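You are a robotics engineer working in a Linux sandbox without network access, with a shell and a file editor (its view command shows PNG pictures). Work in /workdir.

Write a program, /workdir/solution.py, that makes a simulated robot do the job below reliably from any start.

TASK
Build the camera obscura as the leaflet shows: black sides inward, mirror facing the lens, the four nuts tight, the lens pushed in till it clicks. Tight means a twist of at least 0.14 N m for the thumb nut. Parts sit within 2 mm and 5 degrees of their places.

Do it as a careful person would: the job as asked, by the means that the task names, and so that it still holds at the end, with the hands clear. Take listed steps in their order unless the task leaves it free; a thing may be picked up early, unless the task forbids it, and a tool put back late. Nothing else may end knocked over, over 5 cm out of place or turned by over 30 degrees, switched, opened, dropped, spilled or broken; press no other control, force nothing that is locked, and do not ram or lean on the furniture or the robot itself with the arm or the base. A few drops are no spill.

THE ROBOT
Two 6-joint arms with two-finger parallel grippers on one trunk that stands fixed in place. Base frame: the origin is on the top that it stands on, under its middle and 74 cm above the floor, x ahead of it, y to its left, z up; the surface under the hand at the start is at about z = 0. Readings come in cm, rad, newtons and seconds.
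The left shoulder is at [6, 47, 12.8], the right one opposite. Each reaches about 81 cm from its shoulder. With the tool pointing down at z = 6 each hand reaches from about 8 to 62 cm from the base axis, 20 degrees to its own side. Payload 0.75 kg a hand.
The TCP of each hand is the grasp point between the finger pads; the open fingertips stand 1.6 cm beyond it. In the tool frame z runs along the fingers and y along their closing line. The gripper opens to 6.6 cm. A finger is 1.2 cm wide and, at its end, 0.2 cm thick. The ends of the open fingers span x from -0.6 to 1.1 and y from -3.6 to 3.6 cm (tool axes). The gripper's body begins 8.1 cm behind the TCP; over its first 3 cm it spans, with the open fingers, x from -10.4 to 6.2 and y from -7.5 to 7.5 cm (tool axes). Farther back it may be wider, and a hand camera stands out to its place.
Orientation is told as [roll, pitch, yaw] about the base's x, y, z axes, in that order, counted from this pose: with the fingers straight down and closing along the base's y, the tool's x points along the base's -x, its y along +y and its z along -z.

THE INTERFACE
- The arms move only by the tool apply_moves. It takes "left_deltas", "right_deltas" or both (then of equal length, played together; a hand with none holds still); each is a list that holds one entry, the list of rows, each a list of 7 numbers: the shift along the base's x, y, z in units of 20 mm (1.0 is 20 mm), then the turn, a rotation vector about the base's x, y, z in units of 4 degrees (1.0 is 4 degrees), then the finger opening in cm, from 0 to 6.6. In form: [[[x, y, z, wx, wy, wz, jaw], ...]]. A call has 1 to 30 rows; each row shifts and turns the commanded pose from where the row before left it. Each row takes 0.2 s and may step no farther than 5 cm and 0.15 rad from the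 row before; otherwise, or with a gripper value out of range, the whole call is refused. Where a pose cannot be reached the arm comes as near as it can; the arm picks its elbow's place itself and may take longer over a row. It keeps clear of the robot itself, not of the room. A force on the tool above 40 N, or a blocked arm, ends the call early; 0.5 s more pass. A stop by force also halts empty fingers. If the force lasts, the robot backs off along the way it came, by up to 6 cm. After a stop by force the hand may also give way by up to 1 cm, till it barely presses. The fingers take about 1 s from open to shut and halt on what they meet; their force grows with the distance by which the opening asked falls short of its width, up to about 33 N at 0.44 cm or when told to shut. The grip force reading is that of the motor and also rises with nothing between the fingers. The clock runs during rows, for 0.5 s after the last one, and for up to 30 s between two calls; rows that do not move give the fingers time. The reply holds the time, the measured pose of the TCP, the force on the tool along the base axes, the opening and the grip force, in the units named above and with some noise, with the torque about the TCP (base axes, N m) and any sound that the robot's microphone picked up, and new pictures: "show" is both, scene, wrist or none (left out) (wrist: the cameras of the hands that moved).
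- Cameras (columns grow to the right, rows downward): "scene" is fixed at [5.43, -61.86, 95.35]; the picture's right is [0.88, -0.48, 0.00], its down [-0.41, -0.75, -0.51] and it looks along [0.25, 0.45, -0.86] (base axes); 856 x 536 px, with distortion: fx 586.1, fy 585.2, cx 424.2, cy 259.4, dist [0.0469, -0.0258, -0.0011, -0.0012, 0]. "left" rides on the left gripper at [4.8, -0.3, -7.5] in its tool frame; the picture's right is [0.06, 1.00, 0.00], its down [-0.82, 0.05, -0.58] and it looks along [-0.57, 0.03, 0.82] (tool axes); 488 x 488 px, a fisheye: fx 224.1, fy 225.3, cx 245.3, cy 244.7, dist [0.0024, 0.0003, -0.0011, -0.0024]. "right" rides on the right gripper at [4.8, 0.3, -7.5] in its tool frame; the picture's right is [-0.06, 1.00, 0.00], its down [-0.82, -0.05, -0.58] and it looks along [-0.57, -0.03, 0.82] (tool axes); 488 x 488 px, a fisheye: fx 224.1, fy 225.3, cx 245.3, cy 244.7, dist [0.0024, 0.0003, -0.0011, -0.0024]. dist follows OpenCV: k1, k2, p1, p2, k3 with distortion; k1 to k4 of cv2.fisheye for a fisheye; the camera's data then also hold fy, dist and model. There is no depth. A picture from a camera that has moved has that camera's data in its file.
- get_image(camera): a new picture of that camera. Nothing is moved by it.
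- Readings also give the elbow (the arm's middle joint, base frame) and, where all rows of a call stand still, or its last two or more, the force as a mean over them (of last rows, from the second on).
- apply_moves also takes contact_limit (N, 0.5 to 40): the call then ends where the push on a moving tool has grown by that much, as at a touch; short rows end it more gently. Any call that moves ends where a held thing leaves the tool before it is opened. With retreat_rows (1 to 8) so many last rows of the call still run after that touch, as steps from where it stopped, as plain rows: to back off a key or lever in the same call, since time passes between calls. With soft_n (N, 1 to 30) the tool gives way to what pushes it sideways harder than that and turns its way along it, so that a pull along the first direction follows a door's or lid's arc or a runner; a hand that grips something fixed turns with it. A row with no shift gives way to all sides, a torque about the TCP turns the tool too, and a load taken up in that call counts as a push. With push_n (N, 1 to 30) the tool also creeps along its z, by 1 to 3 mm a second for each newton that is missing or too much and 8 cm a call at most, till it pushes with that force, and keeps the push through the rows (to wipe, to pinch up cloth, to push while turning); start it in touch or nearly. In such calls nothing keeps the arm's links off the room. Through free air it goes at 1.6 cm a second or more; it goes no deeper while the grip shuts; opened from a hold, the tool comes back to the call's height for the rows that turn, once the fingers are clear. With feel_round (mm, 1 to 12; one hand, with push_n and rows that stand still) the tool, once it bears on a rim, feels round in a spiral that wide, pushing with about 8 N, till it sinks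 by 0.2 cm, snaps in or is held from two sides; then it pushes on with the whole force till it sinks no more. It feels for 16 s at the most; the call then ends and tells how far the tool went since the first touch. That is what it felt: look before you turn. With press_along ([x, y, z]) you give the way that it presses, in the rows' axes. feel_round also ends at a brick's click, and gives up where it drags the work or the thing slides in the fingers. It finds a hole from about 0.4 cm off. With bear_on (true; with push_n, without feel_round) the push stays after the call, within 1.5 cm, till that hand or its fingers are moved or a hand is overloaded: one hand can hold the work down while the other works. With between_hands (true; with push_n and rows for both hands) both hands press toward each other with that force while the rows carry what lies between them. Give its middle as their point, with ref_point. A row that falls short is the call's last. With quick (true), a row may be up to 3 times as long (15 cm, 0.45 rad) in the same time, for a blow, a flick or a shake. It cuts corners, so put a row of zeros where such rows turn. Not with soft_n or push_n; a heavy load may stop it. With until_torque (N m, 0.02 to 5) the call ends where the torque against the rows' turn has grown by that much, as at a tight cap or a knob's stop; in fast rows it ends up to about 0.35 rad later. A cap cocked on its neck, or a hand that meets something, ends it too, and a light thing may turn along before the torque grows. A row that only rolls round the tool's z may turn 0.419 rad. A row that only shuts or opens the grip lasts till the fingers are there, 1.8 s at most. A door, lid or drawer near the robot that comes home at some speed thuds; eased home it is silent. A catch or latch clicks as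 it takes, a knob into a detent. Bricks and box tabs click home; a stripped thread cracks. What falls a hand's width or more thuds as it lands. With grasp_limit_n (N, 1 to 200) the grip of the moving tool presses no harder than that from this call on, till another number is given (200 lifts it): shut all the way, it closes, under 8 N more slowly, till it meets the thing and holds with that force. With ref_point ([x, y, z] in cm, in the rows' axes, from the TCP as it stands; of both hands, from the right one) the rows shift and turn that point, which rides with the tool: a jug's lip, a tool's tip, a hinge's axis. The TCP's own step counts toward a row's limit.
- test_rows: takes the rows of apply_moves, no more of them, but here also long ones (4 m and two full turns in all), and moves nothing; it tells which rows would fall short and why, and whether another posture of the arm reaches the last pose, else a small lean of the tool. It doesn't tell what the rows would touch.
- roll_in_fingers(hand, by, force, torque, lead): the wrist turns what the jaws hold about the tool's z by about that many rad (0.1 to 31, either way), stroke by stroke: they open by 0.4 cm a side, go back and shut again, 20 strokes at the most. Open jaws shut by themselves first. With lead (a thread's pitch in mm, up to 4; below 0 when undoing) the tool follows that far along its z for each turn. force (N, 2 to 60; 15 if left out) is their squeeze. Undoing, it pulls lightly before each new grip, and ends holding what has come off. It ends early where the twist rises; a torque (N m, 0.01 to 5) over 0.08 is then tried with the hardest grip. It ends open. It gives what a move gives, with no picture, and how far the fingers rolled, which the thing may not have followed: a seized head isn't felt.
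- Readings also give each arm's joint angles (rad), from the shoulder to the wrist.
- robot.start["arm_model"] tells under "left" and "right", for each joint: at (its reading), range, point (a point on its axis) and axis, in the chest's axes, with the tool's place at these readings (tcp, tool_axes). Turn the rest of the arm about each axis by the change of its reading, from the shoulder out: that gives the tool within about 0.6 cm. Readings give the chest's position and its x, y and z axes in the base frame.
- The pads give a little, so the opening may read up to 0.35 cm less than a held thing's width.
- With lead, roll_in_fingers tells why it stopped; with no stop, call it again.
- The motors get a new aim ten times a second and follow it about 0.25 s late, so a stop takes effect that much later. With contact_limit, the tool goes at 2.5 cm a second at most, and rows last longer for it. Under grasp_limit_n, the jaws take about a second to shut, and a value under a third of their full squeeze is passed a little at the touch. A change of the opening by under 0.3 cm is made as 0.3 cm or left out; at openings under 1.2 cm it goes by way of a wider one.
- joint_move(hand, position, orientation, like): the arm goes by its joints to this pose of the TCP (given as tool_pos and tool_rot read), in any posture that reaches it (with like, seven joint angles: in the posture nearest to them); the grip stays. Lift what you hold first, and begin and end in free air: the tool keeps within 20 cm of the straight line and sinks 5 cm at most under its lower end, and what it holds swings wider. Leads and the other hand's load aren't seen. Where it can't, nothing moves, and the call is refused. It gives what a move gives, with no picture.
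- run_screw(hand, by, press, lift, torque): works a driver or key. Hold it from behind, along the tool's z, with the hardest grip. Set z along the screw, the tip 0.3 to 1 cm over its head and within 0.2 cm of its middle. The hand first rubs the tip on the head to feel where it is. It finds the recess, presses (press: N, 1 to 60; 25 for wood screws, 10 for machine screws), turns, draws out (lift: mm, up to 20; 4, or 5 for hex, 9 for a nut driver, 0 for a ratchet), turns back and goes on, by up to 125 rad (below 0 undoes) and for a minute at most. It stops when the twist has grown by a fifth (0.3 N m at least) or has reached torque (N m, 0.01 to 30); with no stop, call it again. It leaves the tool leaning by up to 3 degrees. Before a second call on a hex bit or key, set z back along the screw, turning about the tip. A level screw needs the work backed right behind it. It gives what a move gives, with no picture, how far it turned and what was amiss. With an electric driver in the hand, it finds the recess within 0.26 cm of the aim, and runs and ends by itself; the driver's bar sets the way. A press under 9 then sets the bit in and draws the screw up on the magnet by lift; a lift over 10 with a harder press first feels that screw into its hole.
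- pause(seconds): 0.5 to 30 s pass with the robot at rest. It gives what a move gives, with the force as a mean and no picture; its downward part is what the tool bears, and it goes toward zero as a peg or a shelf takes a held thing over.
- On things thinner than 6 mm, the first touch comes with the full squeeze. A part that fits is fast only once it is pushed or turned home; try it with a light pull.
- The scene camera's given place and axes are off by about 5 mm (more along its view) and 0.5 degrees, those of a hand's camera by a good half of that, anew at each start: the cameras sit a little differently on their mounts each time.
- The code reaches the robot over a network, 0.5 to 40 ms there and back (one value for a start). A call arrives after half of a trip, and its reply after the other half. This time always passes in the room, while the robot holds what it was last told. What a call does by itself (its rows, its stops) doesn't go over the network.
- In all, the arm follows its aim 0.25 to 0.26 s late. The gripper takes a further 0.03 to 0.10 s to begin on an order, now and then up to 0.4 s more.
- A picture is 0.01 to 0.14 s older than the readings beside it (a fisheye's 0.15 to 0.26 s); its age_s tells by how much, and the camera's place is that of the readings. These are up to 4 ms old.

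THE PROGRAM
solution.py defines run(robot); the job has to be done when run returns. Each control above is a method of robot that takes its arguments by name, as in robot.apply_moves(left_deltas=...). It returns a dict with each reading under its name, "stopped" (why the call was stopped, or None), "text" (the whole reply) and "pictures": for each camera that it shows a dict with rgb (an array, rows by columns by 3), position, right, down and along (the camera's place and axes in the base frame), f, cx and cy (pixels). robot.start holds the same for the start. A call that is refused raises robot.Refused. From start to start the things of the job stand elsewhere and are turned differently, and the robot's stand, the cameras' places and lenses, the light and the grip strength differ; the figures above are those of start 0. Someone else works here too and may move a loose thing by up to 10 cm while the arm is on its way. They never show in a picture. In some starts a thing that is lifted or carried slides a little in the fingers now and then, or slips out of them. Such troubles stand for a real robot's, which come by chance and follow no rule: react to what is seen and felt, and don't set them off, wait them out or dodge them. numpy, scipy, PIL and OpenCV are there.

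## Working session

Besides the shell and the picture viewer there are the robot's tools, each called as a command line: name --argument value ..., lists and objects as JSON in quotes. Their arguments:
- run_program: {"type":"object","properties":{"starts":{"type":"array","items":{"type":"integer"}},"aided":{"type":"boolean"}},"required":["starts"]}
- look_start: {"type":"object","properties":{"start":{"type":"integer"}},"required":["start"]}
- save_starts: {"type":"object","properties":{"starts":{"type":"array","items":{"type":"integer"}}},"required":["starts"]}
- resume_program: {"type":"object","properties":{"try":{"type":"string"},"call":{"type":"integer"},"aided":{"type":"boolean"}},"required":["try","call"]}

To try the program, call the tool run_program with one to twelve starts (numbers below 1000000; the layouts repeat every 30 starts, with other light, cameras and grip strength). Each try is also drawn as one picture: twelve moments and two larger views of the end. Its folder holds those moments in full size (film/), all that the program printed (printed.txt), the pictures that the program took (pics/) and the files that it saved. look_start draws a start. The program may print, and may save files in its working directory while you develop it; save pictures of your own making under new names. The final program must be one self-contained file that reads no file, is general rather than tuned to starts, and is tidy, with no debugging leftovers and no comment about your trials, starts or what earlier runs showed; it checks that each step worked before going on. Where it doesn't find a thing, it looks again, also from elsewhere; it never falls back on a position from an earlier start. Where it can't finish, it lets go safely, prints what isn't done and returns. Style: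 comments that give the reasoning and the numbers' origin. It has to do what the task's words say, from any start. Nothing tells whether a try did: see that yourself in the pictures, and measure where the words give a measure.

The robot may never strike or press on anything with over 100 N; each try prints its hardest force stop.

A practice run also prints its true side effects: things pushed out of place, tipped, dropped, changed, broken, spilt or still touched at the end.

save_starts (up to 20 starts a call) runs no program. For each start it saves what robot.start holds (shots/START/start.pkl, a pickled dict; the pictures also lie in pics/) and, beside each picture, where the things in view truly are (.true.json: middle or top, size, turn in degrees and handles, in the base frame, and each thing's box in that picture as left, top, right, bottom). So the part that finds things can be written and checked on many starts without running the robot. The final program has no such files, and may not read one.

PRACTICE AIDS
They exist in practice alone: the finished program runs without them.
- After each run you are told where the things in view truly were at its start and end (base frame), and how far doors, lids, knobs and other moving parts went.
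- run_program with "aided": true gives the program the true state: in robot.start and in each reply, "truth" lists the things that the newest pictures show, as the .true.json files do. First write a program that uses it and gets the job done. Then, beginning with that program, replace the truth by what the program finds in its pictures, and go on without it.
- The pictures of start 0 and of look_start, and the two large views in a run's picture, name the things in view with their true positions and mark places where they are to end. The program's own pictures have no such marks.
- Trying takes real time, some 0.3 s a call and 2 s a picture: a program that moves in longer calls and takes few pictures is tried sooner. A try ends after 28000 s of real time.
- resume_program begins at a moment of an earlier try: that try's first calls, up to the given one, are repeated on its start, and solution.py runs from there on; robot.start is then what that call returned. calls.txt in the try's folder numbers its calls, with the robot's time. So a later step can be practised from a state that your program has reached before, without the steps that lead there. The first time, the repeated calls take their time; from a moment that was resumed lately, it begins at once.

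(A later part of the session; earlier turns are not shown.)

```bash
cd /workdir; cat src/h_plan.py
```

```text
from g_survey import *

# ---------------------------------------------------------------- grasps and seats

PADS = (0, 0, 1)  # the point of the tool that is brought to a part
LEANS = (0, 15, -15, 30, -30, 45, -45, 60, -60)  # about the closing line, which keeps the pads flat on a part's faces


def pinch(x, y, z, yaw=0, lean=0):
    """The tool in a part's frame, its pads round x, y and its fingertips down to z. At yaw 0 they close along y."""
    tool = flat(x, y, yaw * DEG) @ DOWN @ about(1, lean * DEG) @ shift(z=-1)
    return shift(z=z - at(tool, [(-.23, 0, TIP), (.76, 0, TIP)])[:, 2].min()) @ tool


class Handling:
    """How a kind of part is taken: its width there, the opening to come with, how far it rises to get free, and its grasps.

    places lists x, y, z, yaw and a cost; each also counts with the hand turned half round, and at each lean. Those of
    makeshifts, and leans of a quarter turn, serve only to lay the part elsewhere. twins are the turns that leave it the same.
    """

    def __init__(self, width, opening, rise, places, twins=(EYE,), makeshifts=()):
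        def grasps(places, leans):
            return [(pinch(x, y, z, yaw + half, lean), cost) for x, y, z, yaw, cost in places for half in halves for lean in leans]

        self.width, self.opening, self.rise, self.loose, self.twins = width, opening, rise, min(width + 1.3, OPEN), twins
        halves = (0,) if any(np.allclose(twin, about(2, np.pi)) for twin in twins) else (0, 180)
        self.grasps, self.makeshifts = grasps(places, LEANS), grasps(places, (90, -90)) + grasps(makeshifts, LEANS)


def turns(axis, step):
    return [about(axis, angle * DEG) for angle in range(0, 360, step)]


END_FOR_END = frame((0, 0, 8), turn(np.pi * unit(np.array([1, 1, 0]))))  # of a post, which swaps its two grooves
HANDLING = {
    "mirror block": Handling(5.4, OPEN, 2, [(1, 0, 1.6, 0, 0)], makeshifts=[(0, 0, .15, 90, 2)]),
    "post": Handling(2.2, 4, 2, [(0, 0, z, yaw, cost) for yaw in (0, 90) for z, cost in ((2.5, 0), (5.4, .6))], (EYE, END_FOR_END),
                     [(0, 0, 5.4, yaw, 1) for yaw in (45, 135)]),
    "side panel": Handling(.4, 2.4, 2.5, [(0, 0, 3.5, 0, 0), (0, 0, 5.2, 0, .4)]),
    "end panel": Handling(.4, 2.4, 2.5, [(0, 0, 3.5, 0, 0), (0, 0, 5.2, 0, .4)]),
    "lens board": Handling(.4, 2.4, 2.5, [(0, 0, 6, 0, 0)]),
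    "top plate": Handling(1.8, 3.6, 2, [(KNOB, 0, 1.15, yaw, 0) for yaw in range(0, 180, 30)]),
    "nut": Handling(2, 3.8, 2, [(0, 0, .2, 0, 0)], turns(2, 30)),
    "screen": Handling(5.8, OPEN, 2, [(0, 0, .65, 0, 0)], turns(2, 90)),
    "hood": Handling(.27, 2.2, 2, [(-3.46, 0, 3.1, 90, 0), (-1.3, 3.46, 3, 0, .3), (-1.3, -3.46, 3, 0, .3)]),
    "lens": Handling(3.7, 5.4, 3, [(-1.7, 0, -.7, 0, 0)], turns(0, 15))}


class Gate:
    """A rim on the way into a seat: the part's height when it rests on it, and how the part is held to pass it.

    ways are the shifts and turns of the part in which the opening is sought, each of the size of a stroke.
    """

    def __init__(self, level, ways, pose=EYE):
        self.level, self.ways, self.pose = level, np.array(ways), pose


STROKE = .5  # the soft joints follow about half of such a quick stroke
X, Y, Z, _, _, YAW = STROKE * np.eye(6)


def grooves(half, tilt):
    """A panel goes in askew: one corner first and only half into its groove, then, pushed along, the other one.

    So each corner has to find its groove in one direction only.
    """
    askew, drop = about(1, tilt * DEG), half * np.sin(tilt * DEG)
    return [Gate(PANEL_HEIGHT + drop, [Y, X / 3], shift(-.12) @ askew),
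            Gate(PANEL_HEIGHT - drop, [(Y - YAW / half) / 2, X / 3], shift(.15) @ askew)]


class Seat:
    """Where a part belongs on the base, the gates by which it comes in, and how far it is left to drop at the end."""

    def __init__(self, name, T, gates, out=(0, 0, 1), drop=0.):
        self.name, self.frames, self.gates, self.drop = name, [T @ twin for twin in HANDLING[name].twins], gates, drop
        self.out, self.depth = np.array(out, float), gates[0].level


TOP = POCKET + 8  # of the posts and panels
DECK = TOP + .8  # of the top plate
ROD_STEP = 10.3  # a rod is thinner above this height
ASKEW = about(1, -2.5 * DEG) @ about(0, 2 * DEG)
# The leaflet's steps in their order; the seats of one step may be filled in any order.
STEPS = [
    [Seat("mirror block", shift(WINDOW, 0, FLOOR), [Gate(.4, [X, Y, YAW / 15])])],
    [Seat("post", flat(*place, yaw * DEG, POCKET), [Gate(ROD_TOP - POCKET, [X, Y]), Gate(ROD_STEP - POCKET, [X, Y])], drop=FLOOR - POCKET)
     for place, yaw in zip(RODS, (180, 90, 0, -90))],
    [Seat("side panel", flat(0, y, yaw * DEG, FLOOR), grooves(6.55, 3.5)) for y, yaw in ((-4.3, 0), (4.3, 180))],
    [Seat("end panel", flat(7.2, 0, 90 * DEG, FLOOR), grooves(3.65, 5.5))],
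    [Seat("lens board", flat(-7.2, 0, -90 * DEG, FLOOR), grooves(3.65, 5.5))],
    [Seat("top plate", shift(z=TOP), [  # askew, so that it meets the rods one by one
        *[Gate(ROD_TOP - TOP + rise, [X, Y, YAW / 20], ASKEW) for rise in (.46, -.16)], Gate(ROD_STEP - TOP, [X, Y, YAW / 20])])],
    [Seat("nut", shift(*place, DECK), [Gate(ROD_TOP - DECK, [X, Y])]) for place in RODS],
    [Seat("screen", shift(WINDOW, 0, DECK), [Gate(.52, [X, Y, YAW / 15])])],
    [Seat("hood", shift(WINDOW, 0, DECK), [Gate(level, [X, Y, YAW / 15]) for level in (1.4, .52)])],
    [Seat("lens", shift(-8.4, 0, FLOOR + BORE), [Gate(1.18, [Y, Z])], out=(-1, 0, 0))]]


FOOTHOLDS = [(7.1, 0), (-3.9, 3.1), (-3.9, -3.1), (4.4, 4.7), (4.4, -4.7)]  # bare spots on the top plate, by the hood and the nuts
RELAY = 2.5  # what it costs to put a part down on the way; an easy carry costs 0, a poor one about 5


class Goal:
    """A frame for a part, and the way out from there till it is free: in a seat, or in some pose on the table."""

    def __init__(self, T, away, seat=None, kind=None):
        self.T, self.away, self.seat, self.kind = T, np.array(away, float), seat, kind


Carry = collections.namedtuple("Carry", "cost arm grasp start goal", defaults=[np.inf] + [None] * 4)


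def awkwardness(bend, lean, seat):
    """Of an elbow bent so little, and of fingers at this angle to the way in. A seat needs a steadier arm than the table."""
    if seat is None:
        return (np.maximum(0, 50 * DEG - bend) / (15 * DEG)) ** 2 + (lean / (55 * DEG)) ** 2 + np.where(lean > 65 * DEG, np.inf, 0)
    # A nut is run down by rolling the hand, so the fingers have to stand along its axis.
    slant = np.where(lean > (.05 if seat.name == "nut" else 80 * DEG), np.inf, (lean / (30 * DEG)) ** 2)
    return (np.maximum(0, 60 * DEG - bend) / (11 * DEG)) ** 2 + slant


def rough_costs(arm, frames, tool, away, seat=None):
    """About how awkward it is to have the tool so in each of these frames and to move it away, judged by the wrist's distance alone."""
    wrists = frames[:, :3, :3] @ at(tool, (0, 0, -HAND)) + frames[:, :3, 3] - arm.shoulder
    far, upper = np.maximum(norm(wrists), norm(wrists + away)), np.hypot(ELBOW_OUT, UPPER_ARM)
    bend = np.arccos(np.clip((far ** 2 - upper ** 2 - FOREARM ** 2) / (2 * upper * FOREARM), -1, 1))
    lean = np.arccos(np.clip(-(frames[:, :3, :3] @ tool[:3, 2] * unit(np.asarray(away, float))).sum(1), -1, 1))
    return awkwardness(bend, lean, seat) + np.where((bend < 18 * DEG) | (bend > 150 * DEG), np.inf, 0)


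def rough_goal_costs(arm, grasp, goals):
    return rough_costs(arm, np.array([goal.T for goal in goals]), grasp, np.array([goal.away for goal in goals]), goals[0].seat)


def cheapest(*choices):
    return min(choices, key=lambda choice: choice[0])


class Planner(Surveyor):
    grudges = collections.Counter()  # what a failure has added to the cost of an arm's grasp

    def goals(self, seats):
        return [Goal(self.base.T @ T, self.base.T[:3, :3] @ seat.out * (seat.depth + 1), seat) for seat in seats for T in seat.frames]

    def on_base(self, T):
        return (np.abs(at(inv(self.base.T), T[:3, 3])[:2]) < BASE.high[:2]).all()

    def starts(self, part, T):
        """The frames in which the part can be taken from T. From the base it has to rise clear of the rods."""
        handling = HANDLING[part.name]
        rise = max(handling.rise, self.on_base(T) * (ROD_TOP + 1 - lowest(Thing(part.shape, T))))
        return [Goal(T @ twin, (0, 0, rise)) for twin in handling.twins]

    def stretch(self, arm, grasp, goal):
        """How awkward it is to have the part at that goal, and to move it away."""
        tool = goal.T @ grasp
        lean = np.arccos(np.clip(-tool[:3, 2] @ unit(goal.away), -1, 1))
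        if awkwardness(np.pi, lean, goal.seat) == np.inf:
            return np.inf
        near, far = arm.angles(tool), arm.angles(shift(*goal.away) @ tool)
        if max(strain(near), strain(far)) == np.inf or abs(near[5] - far[5]) > 1:
            return np.inf
        twisted = (max(0, abs(near[3]) - .9) / .5) ** 2 + (abs(near[5]) > 2.8)
        return float(awkwardness(min(near[2], far[2]) - STRAIGHT, lean, goal.seat)) + twisted

    def tightness(self, arm, tool, gap, part, T):
        """What it costs to have the hand there, by how near it comes to things. The part lies at T."""
        fingers, palm = hand_parts(tool, gap)
        upper, fore = arm_parts(arm, arm.angles(tool))
        others = [thing for thing in self.things if thing is not part] + self.fixed
        loose = [thing for thing in others if thing not in self.built and thing.name != "stand"]
        room = min(clearance([palm, fore], others + [Thing(part.shape, T)], min(2, lowest(palm))), clearance([palm], [upper], 2),
                   clearance([fingers], loose, 2) + .3, 6 * clearance([fingers], others, .4), 12 * lowest(fingers))
        return (2 - room) ** 2 if room > .6 else np.inf

    def easiest(self, part, arm, grasp, goals, gap):
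        """The cost of the best of these goals, with the room for the hand, and that goal."""
        best, rough = (np.inf, None), rough_goal_costs(arm, grasp, goals)
        for k in rough.argsort():
            if rough[k] >= best[0] - .2:
                break
            cost = self.stretch(arm, grasp, goals[k])
            if cost < best[0] - .2:
                best = cheapest(best, (cost + self.tightness(arm, goals[k].T @ grasp, gap, part, goals[k].T), goals[k]))
        return best

    def plan(self, part, T, goals, grasps=None):
        """The easiest way to carry the part from T to one of the goals."""
        handling, starts, best = HANDLING[part.name], self.starts(part, T), Carry()
        holds = [(cost + self.grudges[arm, grasp.tobytes()], arm, grasp) for arm in self.arms for grasp, cost in grasps or handling.grasps]
        choices = [(cost + rough_goal_costs(arm, grasp, starts).min() + rough_goal_costs(arm, grasp, goals).min(), cost, arm, grasp)
                   for cost, arm, grasp in holds]
        for least, cost, arm, grasp in sorted(choices, key=lambda choice: choice[0]):
            if least >= best.cost - .2:
                break
            taking, start = self.easiest(part, arm, grasp, starts, handling.opening)
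            placing, goal = self.easiest(part, arm, grasp, goals, handling.loose) if start else (np.inf, None)
            best = cheapest(best, Carry(cost + taking + placing, arm, grasp, start, goal))
        return best

    def holds(self, part, goals, gap, grasps=None):
        """Each arm and grasp that can have the part at one of these goals, with its cost."""
        found = [(arm, grasp, cost + self.easiest(part, arm, grasp, goals, gap)[0])
                 for arm in self.arms for grasp, cost in grasps or HANDLING[part.name].grasps]
        return [hold for hold in found if hold[2] < np.inf]

    def spots(self, part, kind, firsts, lasts, obstacles):
        """Frames on the table for the part in the pose of that kind, each with about what it costs to come with one of the
        first holds and to go on with one of the last. The fingers need room round it, and the palm at a height of 11 cm."""
        places = np.stack(np.meshgrid(np.arange(-2., 50, 2), np.arange(-50., 51, 2), 0.), -1).reshape(-1, 3)
        low, middle, high = [np.min([thing.shape.distance(at(inv(thing.T), places + [0, 0, z])) for thing in obstacles], 0) for z in (.7, 5, 11)]
        spare = np.minimum(low, middle) - norm(at(kind.rest, part.shape.skin)[:, :2]).max()
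        costs = np.repeat(((np.maximum(0, 7 - spare) / 4) ** 2 + (np.maximum(0, 12 - high) / 2) ** 2)[spare > 2.5], 12)
        spots = np.tile([about(2, yaw) @ kind.rest for yaw in np.arange(12) * np.pi / 6], (len(costs) // 12, 1, 1))
        spots[:, :3, 3] += np.repeat(places[spare > 2.5], 12, 0)
        twins = HANDLING[part.name].twins
        for holds, twins in ((firsts, [EYE]), (lasts, twins[::len(twins) // 12 + 1])):
            upright = [(arm, twin @ grasp, cost) for arm, grasp, cost in holds for twin in twins if (kind.rest @ twin @ grasp)[2, 2] < -.4]
            costs = costs + np.min([costs + np.inf] + [cost + rough_costs(arm, spots, tool, (0, 0, 2)) for arm, tool, cost in upright], 0)
        return spots, costs

    def relay(self, part, goals, keep_off=()):
        """The easiest first carry to a free spot from which the part gets to a goal, with the cost of both carries."""
        handling, best = HANDLING[part.name], Carry()
        obstacles = [thing for thing in self.things + self.fixed if thing is not part] + list(keep_off)
        kinds = [kind for kind in dict.fromkeys((KINDS[part.name], part.kind, *TIPPED[part.name][:1])) if not kind.stand]
        lasts = self.holds(part, goals, handling.loose) if kinds else []
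        for grasps in (handling.grasps, handling.makeshifts) if lasts else ():
            firsts = [] if best.arm else self.holds(part, self.starts(part, part.T), handling.opening, grasps)
            for kind in kinds if firsts else ():
                spots, costs = self.spots(part, kind, firsts, lasts, obstacles)
                for number in range(50):
                    if len(costs) and costs.min() < best.cost - RELAY - .3 and (number < 8 or not best.arm):
                        spot = spots[costs.argmin()]
                        costs[norm(spots[:, :2, 3] - spot[:2, 3]) < 3] = np.inf
                        first = self.plan(part, part.T, [Goal(spot, (0, 0, handling.rise), kind=kind)], grasps)
                        best = cheapest(best, first._replace(cost=first.cost + RELAY + (self.plan(part, spot, goals).cost if first.arm else 0)))
        return best

    def footholds(self, arm):
        """Poses in which this hand can press on the top plate with shut fingers, clear of the other one; the easiest first."""
        choices, found = [], []
        for spot, yaw, lean, tilt in itertools.product(FOOTHOLDS, range(0, 360, 30), (0, 15, -15, 30, -30, 45, -45), (0, 15, -15)):
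            tool = self.base.T @ flat(*spot, yaw * DEG, DECK) @ DOWN @ about(1, lean * DEG) @ about(0, tilt * DEG) @ shift(z=-TIP)
            choices.append((strain(arm.angles(shift(z=3) @ tool)) + (lean ** 2 + tilt ** 2) / 400, tool))
        near = [thing for thing in self.things if thing.name not in ("top plate", "base")]
        for cost, tool in sorted(choices, key=lambda choice: choice[0]):
            blades, palm = hand_parts(tool, 0)
            if cost < np.inf and len(found) < 3 and arm.angles(tool) is not None and clearance([blades], near, .6) >= .6:
                if clearance([palm, arm_parts(arm, arm.angles(tool))[1]], near + self.robot_parts(arm), 2) >= 2:
                    found.append(tool)
        return found

    def next_carry(self, seats):
        """The part to take next for one of these seats, and how: the easiest pair of the pairing that is easiest as a whole."""
        parts = [part for part in self.parts(seats[0].name) if part not in self.built]
        carries = {(part, seat): self.plan(part, part.T, self.goals([seat])) for part in parts for seat in seats}
        dearest = 50 if parts[0].kind.stand is STAND else RELAY + 2  # a panel cannot be put down on the way
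        pairing = min((list(zip(parts, order)) for order in itertools.permutations(seats)),
                      key=lambda pairs: sum(min(carries[pair].cost, dearest) for pair in pairs))
        for part, seat in sorted(pairing, key=lambda pair: carries[pair].cost):
            carry = carries[part, seat]
            if carry.cost > RELAY + 1.5:
                carry = cheapest(carry, self.relay(part, self.goals(seats)))
            if carry.arm:
                return part, carry
        raise Stuck("there is no way to bring the " + seats[0].name + " to its seat")
```

```bash
cd /workdir; sed -n 1,290p src/i_hand.py
```

```text
from h_plan import *

# ---------------------------------------------------------------- watching the work

# How far things may lie off in a new picture: three shifts and three turns.
NEARBY = np.array([1, 1, .1, .001, .001, .1])  # a thing on the table
ASTRAY = np.array([.3, .3, .3, .05, .05, .05])  # a part that should be in its seat
WATCHER = np.repeat([.3, .4 * DEG], 3)  # one hand's camera, as judged from the other hand
# How a part may have moved between the pads: aside, down, and swung about the closing line.
SLIDES = np.array([shift(aside, 0, -down) @ about(1, swing * DEG) for aside in np.arange(-.6, .61, .075)
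                   for down in np.arange(-.6, 1.3, .075) for swing in np.arange(-12, 13, 1.5)])
# How a thing on the table may have been nudged.
NUDGES = np.array([flat(x, y, yaw * DEG) for x in np.arange(-1.2, 1.21, .1) for y in np.arange(-1.2, 1.21, .1) for yaw in (0, -1.5, 1.5, -3, 3)])
FAR_OFF, CLOSE = (14, 10, 7, 4, 2.5, 1.5), (5, 3, 2, 1.5)  # how many pixels far edges are sought, round by round


class Watcher(Planner):
    """While one hand works, the other looks on from the side. A hand's own camera cannot tell how a part has slid in it."""

    def refit(self, views, thing, play, reaches, **options):
        """Fits a thing to these pictures, and gives how well it then agrees."""
        others = [other for other in self.things + [arm.load for arm in self.arms] if other and other not in thing.members]
        return agreement(adjust(views, {thing: play}, others, reaches, **options))

    def best_fit(self, views, thing, frames, play, reaches, **options):
        """Fits a thing from each of these frames and keeps the best, the first if they are about as good."""
        fits = []
        for T in frames:
            thing.put(T)
            fits.append((self.refit(views, thing, play, reaches, **options), thing.T))
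        best = np.argmax([fit + .03 * (number == 0) for number, (fit, _) in enumerate(fits)])
        thing.put(fits[best][1])
        self.show(getattr(thing, "name", "build")[:6] + " " + " ".join("%.2f" % f for f, _ in fits), views, thing.members, offset(frames[0], thing.T))  # dev
        return fits[best][0]

    def likeliest(self, views, thing, frames, step):
        """Of many frames for a thing, the one that puts most of its edges, sampled every so many pixels, on the pictures' edges."""
        others = self.things + [arm.load for arm in self.arms if arm.load]
        found = [edges for view in views for member in thing.members for edges in [view.edges(member, others, step)] if edges]
        votes = sum(edges.votes(frames @ (inv(thing.T) @ edges.thing.T)) for edges in found)
        return frames[votes.argmax()] if found else thing.T

    def side_views(self, arm, holder, postures):
        """Postures from which this arm's camera sees the other's load when that has these postures, the best first."""
        bodies = [self.body(holder, q) for q in postures]
        skin = holder.load.shape.skin
        points = np.vstack([at(body[-1].T, skin[::len(skin) // 20 + 1]) for body in bodies])
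        middle, closing, choices = points.mean(0), bodies[0][0].T[:3, 1], []
        homeward = np.arctan2(*(arm.shoulder - middle)[1::-1])
        for side, up, far, lean, roll in np.random.default_rng(0).uniform([-1.9, .2, 15, 0, -2], [1.9, .9, 38, .9, 2], (1000, 5)):
            level = about(2, homeward + side + np.pi)
            sight, tool = (level @ about(1, up))[:3, 0], level @ about(1, -lean) @ about(2, roll) @ DOWN
            if sight @ (tool @ arm.mount)[:3, 2] > .75:
                q = arm.angles(shift(*middle - far * sight - at(tool, arm.mount[:3, 3])) @ tool)
                choices.append((strain(q) + (far / 20) ** 2 + 2 * up ** 2 + 2 * (1 - abs(sight @ closing)) ** 2, q))
        seen, way = [], [part for q, body in zip(postures, bodies) for part in body + arm_parts(holder, q)]
        for cost, q in sorted(choices, key=lambda choice: choice[0]):
            hand = hand_parts(arm.pose(q), OPEN) if cost < np.inf and len(seen) < 12 else None
            if hand and clearance(hand + arm_parts(arm, q)[1:], way) > 3 and self.room(arm, q) > 2.5:
                eye = at(hand[0].T, arm.mount[:3, 3])
                blinds = self.things + [Thing(RAIL_SHAPE, hand[0].T), hand[0]] + [part for body in bodies for part in body[:2]]
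                seen.append((cost + 6 * np.mean(cast(blinds, eye, unit(points - eye))[0] < norm(points - eye) - .3), q))
        return [q for _, q in sorted(seen, key=lambda choice: choice[0])]

    def look_on(self, holder, low):
        """Brings the free hand to where it sees the held part, now and in the low posture."""
        arm = self.other(holder)
        arm.jaw = OPEN
        for q in self.side_views(arm, holder, [holder.q, low])[:3]:
            try:
                return self.travel(arm, q)
            except Trouble:
                continue
        self.park(arm)  # the working hand's own camera has to do

    def fit_build(self, views, reaches, *more):
        """Finds the camera obscura as built so far in the views of both hands, as the readings of the first one place it."""
        build, watcher = Group(*self.built, *more), {views[1]: WATCHER}
        fit = self.refit(views, build, NEARBY, reaches, shaky=watcher)
        if fit < .5:  # a narrow search can settle on the wrong one of two like edges
            fit = self.best_fit(views, build, [build.T, self.likeliest(views[:1], build, build.T @ NUDGES, 12)], NEARBY, CLOSE, shaky=watcher)
        return fit

    def see_build(self, arm, reaches):
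        """Takes a picture with each hand, and finds the build in them."""
        self.send({one: [] for one in self.arms}, 2, "wrist")
        views = [self.view(arm), self.view(self.other(arm))]
        if arm.load:
            arm.load.T = arm.pose() @ arm.hold
        before = self.base.T  # dev
        fit = self.fit_build(views, reaches)
        self.show("build %.2f" % fit, views, self.built, offset(before, self.base.T))  # dev
        self.record("build", views)  # dev
        return views, fit

    def find_build(self, arm):
        """Finds the build in a new picture of this hand alone."""
        self.send({arm: []}, 2, "wrist")
        view, build = self.view(arm), Group(*self.built)
        self.best_fit([view], build, [build.T, self.likeliest([view], build, build.T @ NUDGES, 12)], NEARBY, FAR_OFF)

    def see_load(self, views):
        """Measures whether the part has slid or swung between the pads since it was last seen. Gives how far."""
        arm = views[0].arm
        part, tool = arm.load, arm.pose()
        pads = flat(*at(tool, PADS)[:2], yaw_of(tool @ about(2, np.pi / 2)) - np.pi / 2, at(tool, PADS)[2])
        frames = pads @ SLIDES @ (inv(pads) @ part.T)
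        way = offset(part.T, self.likeliest(views, part, frames, 4))
        far = norm(at(moved(part.T, way), part.shape.skin) - at(part.T, part.shape.skin)).max()
        # The pictures tell it to about 2 mm, no better than the grasp itself was known. So small changes count half.
        part.T = moved(part.T, way * (.5 + .5 * ramp(far, .2, .4)))
        arm.hold = inv(tool) @ part.T
        self.show("load %.2f" % far, views, [part], way)  # dev
        return far


# ---------------------------------------------------------------- taking and placing


SHOULDER = np.eye(6)[1]
PRESS = .5  # with its aim this far past a touch, the soft shoulder presses with 2 to 4 N
CREEP = .5  # cm, times the sine and cosine of the lean
GOLDEN = 2.4  # steps of this angle never repeat a direction


class Insertion:
    """Takes a held part through the gates of its seat.

    The arm cannot aim as finely as the seats demand. So the shoulder lets the part down onto each rim ever so
    lightly while waist and wrist stroke it to and fro, each time in a new direction, till it sinks in.
    """

    def __init__(self, rig, arm, seat, T, attempt):
        self.rig, self.arm, self.seat, self.T = rig, arm, seat, T
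        self.pose, self.aside, self.strokes = seat.gates[0].pose, np.zeros(6), 20 * attempt
        self.log = ""  # dev

    def way(self, height):
        return self.rig.base.T @ shift(*self.seat.out * height) @ self.T

    def tool(self, height):
        return self.way(height) @ twist(self.aside) @ self.pose @ inv(self.arm.hold)

    def where(self, q=None):
        """The part's height, and how far it lies off its way."""
        T = self.arm.pose(q) @ self.arm.hold @ inv(self.pose)
        height = ((inv(self.rig.base.T) @ T)[:3, 3] - self.T[:3, 3]) @ self.seat.out
        return height, untwist(inv(self.way(height)) @ T) - self.aside

    def lowered(self, q, height):
        """That posture with the shoulder turned till the part is at this height."""
        now, lower = self.where(q)[0], self.where(q + .01 * SHOULDER)[0]
        return q + .01 * SHOULDER * (height - now) / (lower - now)

    def slide(self, end):
        """Goes straight in to about that height, letting the seat guide the hand. False at a jam."""
        aim = height = self.where()[0]
        while aim > end + .2 and height < aim + 1:
            aim = max(end, aim - 1.5)
            self.rig.glide(self.arm, self.tool(aim), .5, free=False)
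            height = self.where()[0]
            self.rig.tell("   slide %.2f h %.2f" % (aim, height), self.arm, self.tool(height))  # dev
        return height < aim + 1

    def hover(self, rim, **options):
        """Brings the part just over the rim, to where the shoulder alone can let it down."""
        q = within_reach(self.arm, self.tool(rim))
        for _ in range(4):
            self.rig.follow({self.arm: np.array([self.lowered(q, rim + .35)])}, **options)
            height, off = self.where()[0], self.where(self.lowered(self.arm.q, rim))[1]
            self.rig.tell("   hover h %.2f %s" % (height, (off * [10, 10, 10, 57, 57, 57]).round(1)), self.arm)  # dev
            if height > rim + .1 and norm(off * [1, 1, 1, 5, 5, 8]) < .13:
                break

    def stroke(self, ways, path):
        self.rig.stroke(self.arm, self.arm.hold, ways, path)

    def feel(self, gate, end):
        """Six growing strokes while the shoulder comes down, its aim to that height. Gives the height reached."""
        beats, q, (height, off) = np.arange(24), self.arm.q, self.where()
        angles = (self.strokes + beats // 4) * GOLDEN
        mix = np.c_[np.cos(angles), np.sin(angles), np.sin(.7 * angles)][:, :len(gate.ways)]
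        sizes = np.sin((beats + 1) * np.pi / 2) * np.linspace(.9, 1.5, len(beats))
        self.strokes += 6
        # Under the push a leaning hand gives way and creeps where its fingers point; the strokes' middle draws back as much.
        fingers, out = inv(self.arm.hold)[:3, 2], self.seat.out @ self.T[:3, :3]
        back = CREEP * (fingers @ out) * (fingers - (fingers @ out) * out) * ramp(beats, 6, 23)[:, None]
        middle = np.c_[back - np.clip(off[:3], -.3, .3), np.zeros((len(beats), 3))]
        path = np.linspace(self.lowered(q, min(end + PRESS + .2, height - .01)), self.lowered(q, end), len(beats))
        self.stroke(middle + sizes[:, None] * mix @ gate.ways, path)
        self.log += " %.2f" % self.where()[0]  # dev
        self.rig.tell("  gate %.1f feel h %.2f" % (gate.level, self.where()[0]), self.arm, self.tool(self.where()[0]))  # dev
        return self.where()[0]

    def press(self, height):
        """Takes the shoulder's aim down to that height. Gives the height reached."""
        self.rig.follow({self.arm: np.linspace(self.arm.q, self.lowered(self.arm.q, height), 3)[1:]}, free=False)
        return self.where()[0]

    def astray(self):
        return norm(self.where()[1][:3] + self.aside[:3]) > .55

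    def enter(self):
        """True once the part has passed all gates, as felt and then seen."""
        rims, misses, height = {gate: gate.level for gate in self.seat.gates}, 0, np.inf
        while open_gates := [gate for gate in rims if height > rims[gate] - .3]:
            gate, rim = open_gates[0], rims[open_gates[0]]
            self.pose = gate.pose
            if misses or height > rim + .8:
                self.hover(rim, free=gate is self.seat.gates[0])
            height = self.feel(gate, rim - PRESS)
            if rim - .3 < height < rim - .08 and not self.astray():  # the rim may be lower than thought
                height = self.feel(gate, height - PRESS)
            misses = 0 if height < rim - .3 else misses + 1
            if misses == 3 or height > gate.level + .35 or self.astray() and not misses:
                return False
            if misses:
                rims[gate] = max(height, gate.level - .15)
                self.aside = .3 * np.array([np.cos(self.strokes), np.sin(self.strokes)]) @ gate.ways[:2]
        self.rig.see_load(self.rig.see_build(self.arm, CLOSE)[0])
        self.log += " seen %.2f" % self.where()[0]  # dev
        return self.where()[0] < self.seat.gates[-1].level - .15 and not self.astray()

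    def run(self):
        """True once the part is home, or so near that it can drop there."""
        if not self.enter():
            return False
        self.pose, drop = EYE, self.seat.drop
        return self.slide(drop + .3) and self.press(drop - PRESS * (.5 if drop else 1.5)) < drop + 1


WOUND = 2.85  # the roll joint's reach to either side, less a margin
PITCH = .07  # of the rods' thread
THREAD = .45  # how far above the plate a nut takes the thread, so it is down after some six and a half turns
TIGHT = .14


class Screwing(Insertion):
    """Runs a nut down by long rolls of the wrist alone; the other joints keep their aims and so hold the hand over the rod."""

    def roll(self, end, step=.4, **options):
        """Turns the last joint to that reading. False if the call was stopped."""
        arm = self.arm
        count = min(int(abs(end - arm.aim[5]) / step) + 1, 30)
        row = [0, 0, 0, *arm.as_read(arm.aim)[:3, 2] * (end - arm.aim[5]) / count / (4 * DEG), arm.jaw]
        reply = self.rig.call("apply_moves", **{arm.name + "_deltas": [[row] * count]}, quick=True, **options)
        arm.aim = arm.q + droop(arm.q) if reply["stopped"] else np.r_[arm.aim[:5], end]
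        t = self.rig.truth("nut", self.way(0)[:3, 3])  # dev
        print("   roll %.2f q5 %.3f h %.2f off %s T %s gap %.2f grip %s z %s clock %s %s" % (end, arm.q[5], self.where()[0], ((arm.pose() @ arm.hold)[:2, 3] - self.way(0)[:2, 3]) * 10, reply[arm.name + "_wrist_torque"], arm.gap, reply[arm.name + "_grip_force"], t and (t["centre"][2], t["yaw"], t["tilt"]), reply["clock"], (reply["stopped"] or "")[:70]), flush=True)  # dev
        return not reply["stopped"]

    def caught(self):
        """Whether the nut resists when the hand tugs it to and fro, along the closing line, with 2 or 3 N."""
        arm, aim, places = self.arm, self.arm.aim, []
        for side in (1, -1):
            self.rig.send({arm: [aim + self.rig.levers(arm, EYE, [side * Y])[0]]}, 1)
            places.append(arm.pose()[:3, 3])
        self.rig.send({arm: [aim]})
        self.log += " tug %.2f" % norm(places[0] - places[1])  # dev
        return norm(places[0] - places[1]) < 1.1 * STROKE

    def see_nut(self, view):
        """Fits the nut, and with it the build, to the hand's own picture. False if it does not show."""
        rig, nut, play = self.rig, self.arm.load, NEARBY * [1, 1, .2, 1, 1, .01]
        before = nut.T = self.way(self.height)
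        fit = rig.refit([view], nut, play, FAR_OFF)
        if fit < .45:
            fit = rig.best_fit([view], nut, [nut.T, rig.likeliest([view], nut, before @ NUDGES[::5], 5)], play, CLOSE)
        rig.show("nut %.2f" % fit, [view], [nut], offset(before, nut.T))  # dev
        rig.record("nut", [view])  # dev
        if fit > .25:
            Group(*rig.built).put(shift(*offset(before, nut.T)[:2]) @ rig.base.T)
        return fit > .25

    def regrip(self, start, squeeze):
        """Lets go, rolls back to that reading, centres the roll axis on the nut and grips again, with so many newtons."""
        arm, rig = self.arm, self.rig
        for _ in range(3):
            rig.grip(arm, 3.2)
            self.roll(start, show="wrist")
            view = rig.view(arm)
            if not self.see_nut(view):  # from higher up the whole build shows
                rig.glide(arm, shift(z=3) @ arm.pose())
                rig.find_build(arm)
                self.see_nut(rig.view(arm))
            axis = flat(*self.way(0)[:2, 3], yaw_of(arm.pose()) + np.pi, DECK + .1) @ pinch(0, 0, .2)
            rig.settle(arm, axis @ twist(arm.error[16:] * [1, 1, 0, 1, 1, 0]), .08, PADS, 4)
            rig.send({arm: [arm.q]})
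            print("   nut in tool", at(inv(arm.pose()), self.way(self.height)[:3, 3]), "tips %.2f" % (at(arm.pose(), (0, 0, TIP))[2] - DECK))  # dev
            rig.grip(arm, 0, grasp_limit_n=squeeze)
```

```bash
cd /workdir; sed -n 290,570p src/i_hand.py
```

```text
            rig.grip(arm, 0, grasp_limit_n=squeeze)
            if abs(arm.gap - HANDLING["nut"].width) < .13:
                return
        raise Lost(arm.load)

    def tighten(self):
        """Turns on in small steps with the hardest grip. True once the twist is enough, False if the nut still runs.

        The reading holds 0.02 N m of friction and scatters by 0.03, so four readings are averaged. The pads slip at about 0.2.
        """
        arm, twists = self.arm, []
        self.regrip(0, 200)
        for _ in range(14):
            self.roll(arm.aim[5] + .04, .015)
            twists.append(-arm.pose()[:3, 2] @ self.rig.reply[arm.name + "_wrist_torque"])
            if len(twists) >= 4 and not .045 < np.mean(twists[-4:]) < TIGHT + .05:
                break
        self.log += " T" + "".join(" %.0f" % (100 * t) for t in twists[-4:])  # dev
        self.rig.send({arm: [arm.q]})
        return np.mean(twists[-4:]) > TIGHT + .02

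    def wind(self, stroke):
        """One more stroke; true if the nut is then tight. A light grip gives way where the roll is a little off centre and
        so leaves the base in place; the last strokes are slower and firmer, so that the nut's landing is felt."""
        self.height = max(0, THREAD - PITCH * stroke * WOUND / np.pi)
        self.regrip(-WOUND, 6 if stroke < 5 else 12)
        if stroke < 5:
            self.roll(WOUND)
            return False
        self.log += " s%d" % stroke  # dev
        return (not self.roll(WOUND, .2, until_torque=.05) or stroke > 6) and self.tighten()

    def run_down(self):
        """Stroke after stroke till the nut is tight. If that fails, it is left on its rod to be looked at anew."""
        arm, nut = self.arm, self.arm.load
        arm.width = 0  # the fingers open and shut on it from now on
        try:
            tight = any(map(self.wind, range(16)))
        except Trouble:
            tight = False
        self.rig.grip(arm, 3.2, grasp_limit_n=200)
        if not tight:
            arm.load = None
            raise Lost(nut)

    def run(self):
        arm, gate = self.arm, self.seat.gates[0]
        self.hover(gate.level)
        if self.feel(gate, gate.level - PRESS) > gate.level - .15:
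            self.feel(gate, gate.level - PRESS - .1)
        self.rig.send({arm: [arm.q + SHOULDER * arm.stick(arm.q)]})
        self.roll(WOUND, .3)
        self.rig.send({arm: [arm.q]})
        if not self.caught():
            self.roll(-WOUND, .3)
            return False
        self.run_down()
        return True


class LevelInsertion(Insertion):
    """For the lens, which goes in level: all joints bring it forward, and the soft wrist keeps the push light."""

    def lowered(self, q, height):
        way = self.rig.base.T[:3, :3] @ self.seat.out * (height - self.where(q)[0])
        return within_reach(self.arm, shift(*way) @ self.arm.pose(q))

    def stroke(self, ways, path):
        self.rig.stroke(self.arm, self.arm.hold, ways, path, joints=(0, 2, 3, 4, 5), weight=(.7, 1, 1, 1, 2, 2))

    def run(self):
        """Pushes ever harder till the lens is heard to snap in. It looks home before that, so only the sound tells."""
        arm, rig, clicks = self.arm, self.rig, self.rig.clicks
        if not self.enter():
            return False
        rig.send({arm: [arm.q]})
        holder = rig.other(arm)
        held = rig.clicks == clicks and rig.hold_down(holder)
        # With no hand on the build, the lens itself has to bear down on it.
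        entry, way = arm.q, rig.base.T[:3, :3] @ -self.seat.out - [0, 0, 0 if held else .4]
        for force in range(6, 35, 4):
            if rig.clicks > clicks or self.where()[0] < -.8:
                break
            aim = arm.bearing(self.lowered(entry, self.where()[0] - .1), arm.hold[:3, 3], force * way)
            done = rig.send({arm: np.linspace(arm.aim, aim, 4)[1:]}, 3)
            r = rig.reply  # dev
            print("push", force, "h %.2f" % self.where()[0], self.where()[1] * [10, 10, 10, 57, 57, 57], "dq", (arm.aim - arm.q) * 1000, r[arm.name + "_wrist_force"], r[arm.name + "_wrist_torque"], r[holder.name + "_wrist_force"], rig.truth("base", rig.base.middle), flush=True)  # dev
            self.log += " p%d %.2f %.0f" % (force, self.where()[0], (np.array(r[arm.name + "_wrist_force"]) @ rig.base.T[:3, :3])[0])  # dev
            if not done:
                break
        rig.send({arm: np.linspace(arm.aim, arm.q, 4)[1:]})
        if held:
            rig.send({holder: np.linspace(holder.aim, holder.q, 4)[1:]})
            rig.withdraw(holder, 0)
            if rig.clicks == clicks:
                rig.look_on(arm, arm.q)
        return rig.clicks > clicks


class Hands(Watcher):
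    def see_part(self, view, part, reaches, turns=(0,)):
        """Fits a part on the table to a close view. Gives how far it lay off; if it is gone, it is lost."""
        before, part.pivot = part.T, frame(axes=part.T[:3, :3].T)
        fit = self.best_fit([view], part, [part.T @ about(2, angle * DEG) for angle in turns], NEARBY, reaches)
        if fit < .45:  # a shadow's edge may have drawn the fit aside
            level = part.T @ part.pivot
            fit = self.best_fit([view], part, [part.T, self.likeliest([view], part, level @ NUDGES @ inv(part.pivot), 5)], NEARBY, CLOSE)
        count, _, bare = Search([view], []).cover(part, view)
        print("   bare %.2f of %d" % (bare / (count + 1), count))  # dev
        if fit < .2 or bare > .5 * count + 20 and part.name not in ("screen", "mirror block"):
            raise Lost(part)
        return offset(before, part.T)

    def take(self, part, carry):
        """True once the hand holds the part clear of its place; False if it lies otherwise than the plan had it."""
        arm, grasp, handling = carry.arm, carry.grasp, HANDLING[part.name]
        print("  take", part.name, arm.name, "cost %.1f lean %.0f" % (carry.cost, np.arccos(-grasp[2, 2]) / DEG), "relay" * (not carry.goal.seat))  # dev
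        self.park(self.other(arm))
        arm.jaw, part.T = handling.opening, carry.start.T
        # Which way a post's grooves face shows well only from this near.
        turns = (0, 90, 180, 270) if part.kind is KINDS["post"] else (0,)
        back = max(6, (part.T[2, 2] > .9) * (part.shape.high[2] + 1 - at(grasp, (0, 0, TIP))[2]))
        off = self.see_part(self.look_from(arm, within_reach(arm, part.T @ grasp @ shift(z=-back))), part, FAR_OFF, turns)
        if norm(off[:3]) > 1.2 or norm(off[3:]) > .3 and len(handling.twins) < 12:
            return False
        self.settle(arm, part.T @ grasp @ shift(z=-3), .2)
        self.see_part(self.snap(arm), part, CLOSE)
        self.settle(arm, part.T @ grasp, .1, PADS)
        tool = part.T @ grasp
        self.send({arm: [arm.q]}, 1, "wrist")  # aimed at where they are, the joints do not creep on while the fingers shut
        self.see_part(self.view(arm), part, CLOSE[2:])
        self.tell("at grasp", arm, tool)  # dev
        self.grip(arm, 0)
        self.tell("shut", arm, tool)  # dev
        width = handling.width * (np.abs(grasp[:2, 1]).sum() if part.name == "post" else 1)  # a post may be taken by its corners
        if abs(arm.gap - width + .1) > min(.3 + (width - handling.width) / 2, width / 3):
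            self.grip(arm, handling.opening)
            raise Lost(part)
        # The fingers centre the part along their closing line; along the other two axes it lies as they met it.
        arm.load, arm.width, arm.hold = part, arm.gap, shift(*(inv(arm.pose()) @ tool)[:3, 3] * [1, 0, 1]) @ inv(grasp)
        self.things.remove(part)
        part.pivot = EYE
        if not self.on_base(part.T):
            part.home = Goal(part.T, carry.start.away, kind=part.kind)
        self.glide(arm, shift(*carry.start.away + [0, 0, 1]) @ arm.pose(), 1)
        return True

    def set_down(self, arm, goal):
        """Puts the held part on the table, or back into its stand."""
        part, tool = arm.load, goal.T @ inv(arm.hold)
        self.travel(arm, within_reach(arm, shift(*goal.away + [0, 0, .5]) @ tool))
        self.settle(arm, shift(*goal.away - [0, 0, .8]) @ tool, .2, arm.hold[:3, 3], 3)
        if goal.kind.stand is STAND:  # shaken across, a panel finds its slot
            path = self.line(arm, shift(z=.3) @ tool, .07)
            self.stroke(arm, arm.hold, np.sin(np.arange(len(path)) * np.pi / 2)[:, None] * Y, path)
        self.glide(arm, shift(z=-.25) @ tool, .3, free=False)
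        self.release(arm, min(arm.width + .45, OPEN))
        part.become(goal.kind, flat(*offset(goal.T, part.T)[:2], 0) @ goal.T)
        self.withdraw(arm, max(arm.jaw, HANDLING[part.name].opening))

    def release(self, arm, opening):
        part, arm.load = arm.load, None
        part.T = arm.pose() @ arm.hold
        self.things.append(part)
        self.grip(arm, opening)

    def withdraw(self, arm, opening):
        """Opens the fingers and draws them back along their own line."""
        self.grip(arm, opening)
        for far in (6, 4, 2):
            if strain(arm.angles(arm.pose() @ shift(z=-far))) < np.inf:
                return self.glide(arm, arm.pose() @ shift(z=-far))

    def insert(self, arm, seat, T):
        """Brings the held part into its seat; T is its frame on the base."""
        def tool(height):
            return self.base.T @ shift(*seat.out * height) @ T @ seat.gates[0].pose @ inv(arm.hold)

        if seat.name != "nut":  # a rolling hand needs all the room round it
            self.travel(arm, within_reach(arm, tool(seat.depth + 2.5)))
            self.look_on(arm, within_reach(arm, tool(0)))
        for attempt in range(5):
            if seat.name == "nut":  # with the wrist wound up, the first roll takes the nut almost a turn onto the thread
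                T = T @ about(2, within_reach(arm, tool(0))[5] + WOUND - .05)
                self.travel(arm, within_reach(arm, tool(seat.depth + 2.5)))
            self.see_load(self.see_build(arm, FAR_OFF)[0])
            for _ in range(3):
                self.settle(arm, tool(seat.depth + 1), .15, arm.hold[:3, 3], 3)
                if self.see_load(self.see_build(arm, CLOSE)[0]) < .3:
                    break
            insertion, done = {"lens": LevelInsertion, "nut": Screwing}.get(seat.name, Insertion)(self, arm, seat, T, attempt), False
            try:
                done = insertion.run()
            finally:
                self.say(seat.name[:4], arm.name[0], "%.0f" % (np.arccos(-arm.pose()[2, 2]) / DEG), done, insertion.log, "h %.2f" % insertion.where()[0])  # dev
                if arm.load and not done:
                    self.back_out(arm, tool(seat.depth + 2), seat.depth + 2 - insertion.where()[0])
            if done:
                return
        raise Trouble("the " + seat.name + " does not go into its seat")

    def back_out(self, arm, tool, rise):
        """Draws the part out of its seat to that pose of the tool; if that is beyond reach, the hand just rises."""
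        try:
            self.glide(arm, tool, .7, free=False)
        except Lost:
            raise
        except Trouble:
            self.follow({arm: np.array([raised(arm.q, height) for height in np.linspace(0, rise, 12)[1:]])}, free=False)

    def hold_down(self, arm):
        """Presses on the top plate with shut fingers: left to itself, the build slides at about 18 N. False if this hand cannot."""
        for tool in self.footholds(arm):
            try:
                self.grip(arm, 0)
                self.travel(arm, arm.angles(shift(z=3) @ tool))
            except Trouble:
                continue
            self.settle(arm, shift(z=1) @ tool, .15, (0, 0, TIP), 4)
            self.glide(arm, shift(z=-.3) @ tool, .3, free=False)
            self.send({arm: np.linspace(arm.aim, arm.bearing(arm.q, (0, 0, TIP), np.array([0, 0, -18])), 5)[1:]}, 2)
            self.tell("hold", arm, tool)  # dev
            return True
        return False

    def rattle(self, arm, size):
        """Shakes the loosened fingers sideways, so that the part between them finds its way down."""
        beats, across = np.arange(1, 25)[:, None] * 2 * np.pi, arm.pose()[:3, 1]
        upright = inv(arm.pose()) @ flat(*arm.pose()[:2, 3], np.arctan2(across[1], across[0]), arm.pose()[2, 3])
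        self.stroke(arm, upright, size * (np.sin(beats / 6) * X + .8 * np.sin(beats / 8) * Y))

    def see_seated(self, arm, part, seat, T):
        """How far the released part is from its place; None if it does not show there."""
        views, _ = self.see_build(arm, CLOSE)
        for _ in range(2):
            fit = self.best_fit(views, part, [self.base.T @ shift(*seat.out * height) @ T for height in (0, .4)], ASTRAY, CLOSE)
            if fit > .4:
                break
            part.T = self.base.T @ shift(*seat.out * .2) @ T  # the hand may see too little of the build without it
            self.fit_build(views, FAR_OFF, part)
        self.record("seated", views)  # dev
        off = offset(T @ shift(*part.shape.middle), inv(self.base.T) @ part.T @ shift(*part.shape.middle))
        self.check(part, T, fit, off)  # dev
        return off if fit > .15 else None

    def let_go(self, arm, seat, T):
        """Releases the part in its seat. True if it is then seen to be home."""
        part = arm.load
        self.release(arm, max(HANDLING[part.name].width + .35, arm.jaw))
        for size in (0, 1, 1.2, 1.4, 1, 1.6):
            if size:
                self.rattle(arm, size)
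            off = self.see_seated(arm, part, seat, T)
            if off is None or off[:3] @ seat.out < .2 or seat.name in ("nut", "lens"):
                break
        self.withdraw(arm, HANDLING[part.name].loose)
        if off is None:
            raise Lost(part)
        return off[:3] @ seat.out < .2 or seat.name in ("nut", "lens")

    def carry_out(self, part, carry):
        """Takes the part and puts it down at the goal, or fits it there. Gives the seat if it is then home in one."""
        arm, seat = carry.arm, carry.goal.seat
        self.grudges[arm, carry.grasp.tobytes()] += 1.5
        if self.take(part, carry):
            if seat:
                T = min(seat.frames, key=lambda T: norm(offset(self.base.T @ T, carry.goal.T)[3:]))
                self.insert(arm, seat, T)
                return self.secure(part, seat, T) if self.let_go(arm, seat, T) else None
            self.set_down(arm, carry.goal)
            self.say("relay", part.name[:4], arm.name[0], part.middle.round())  # dev
        self.grudges[arm, carry.grasp.tobytes()] -= 1.5
        return None

    def secure(self, part, seat, T):
        part.become(KINDS[part.name], self.base.T @ T)
        self.built.append(part)
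        return seat
```

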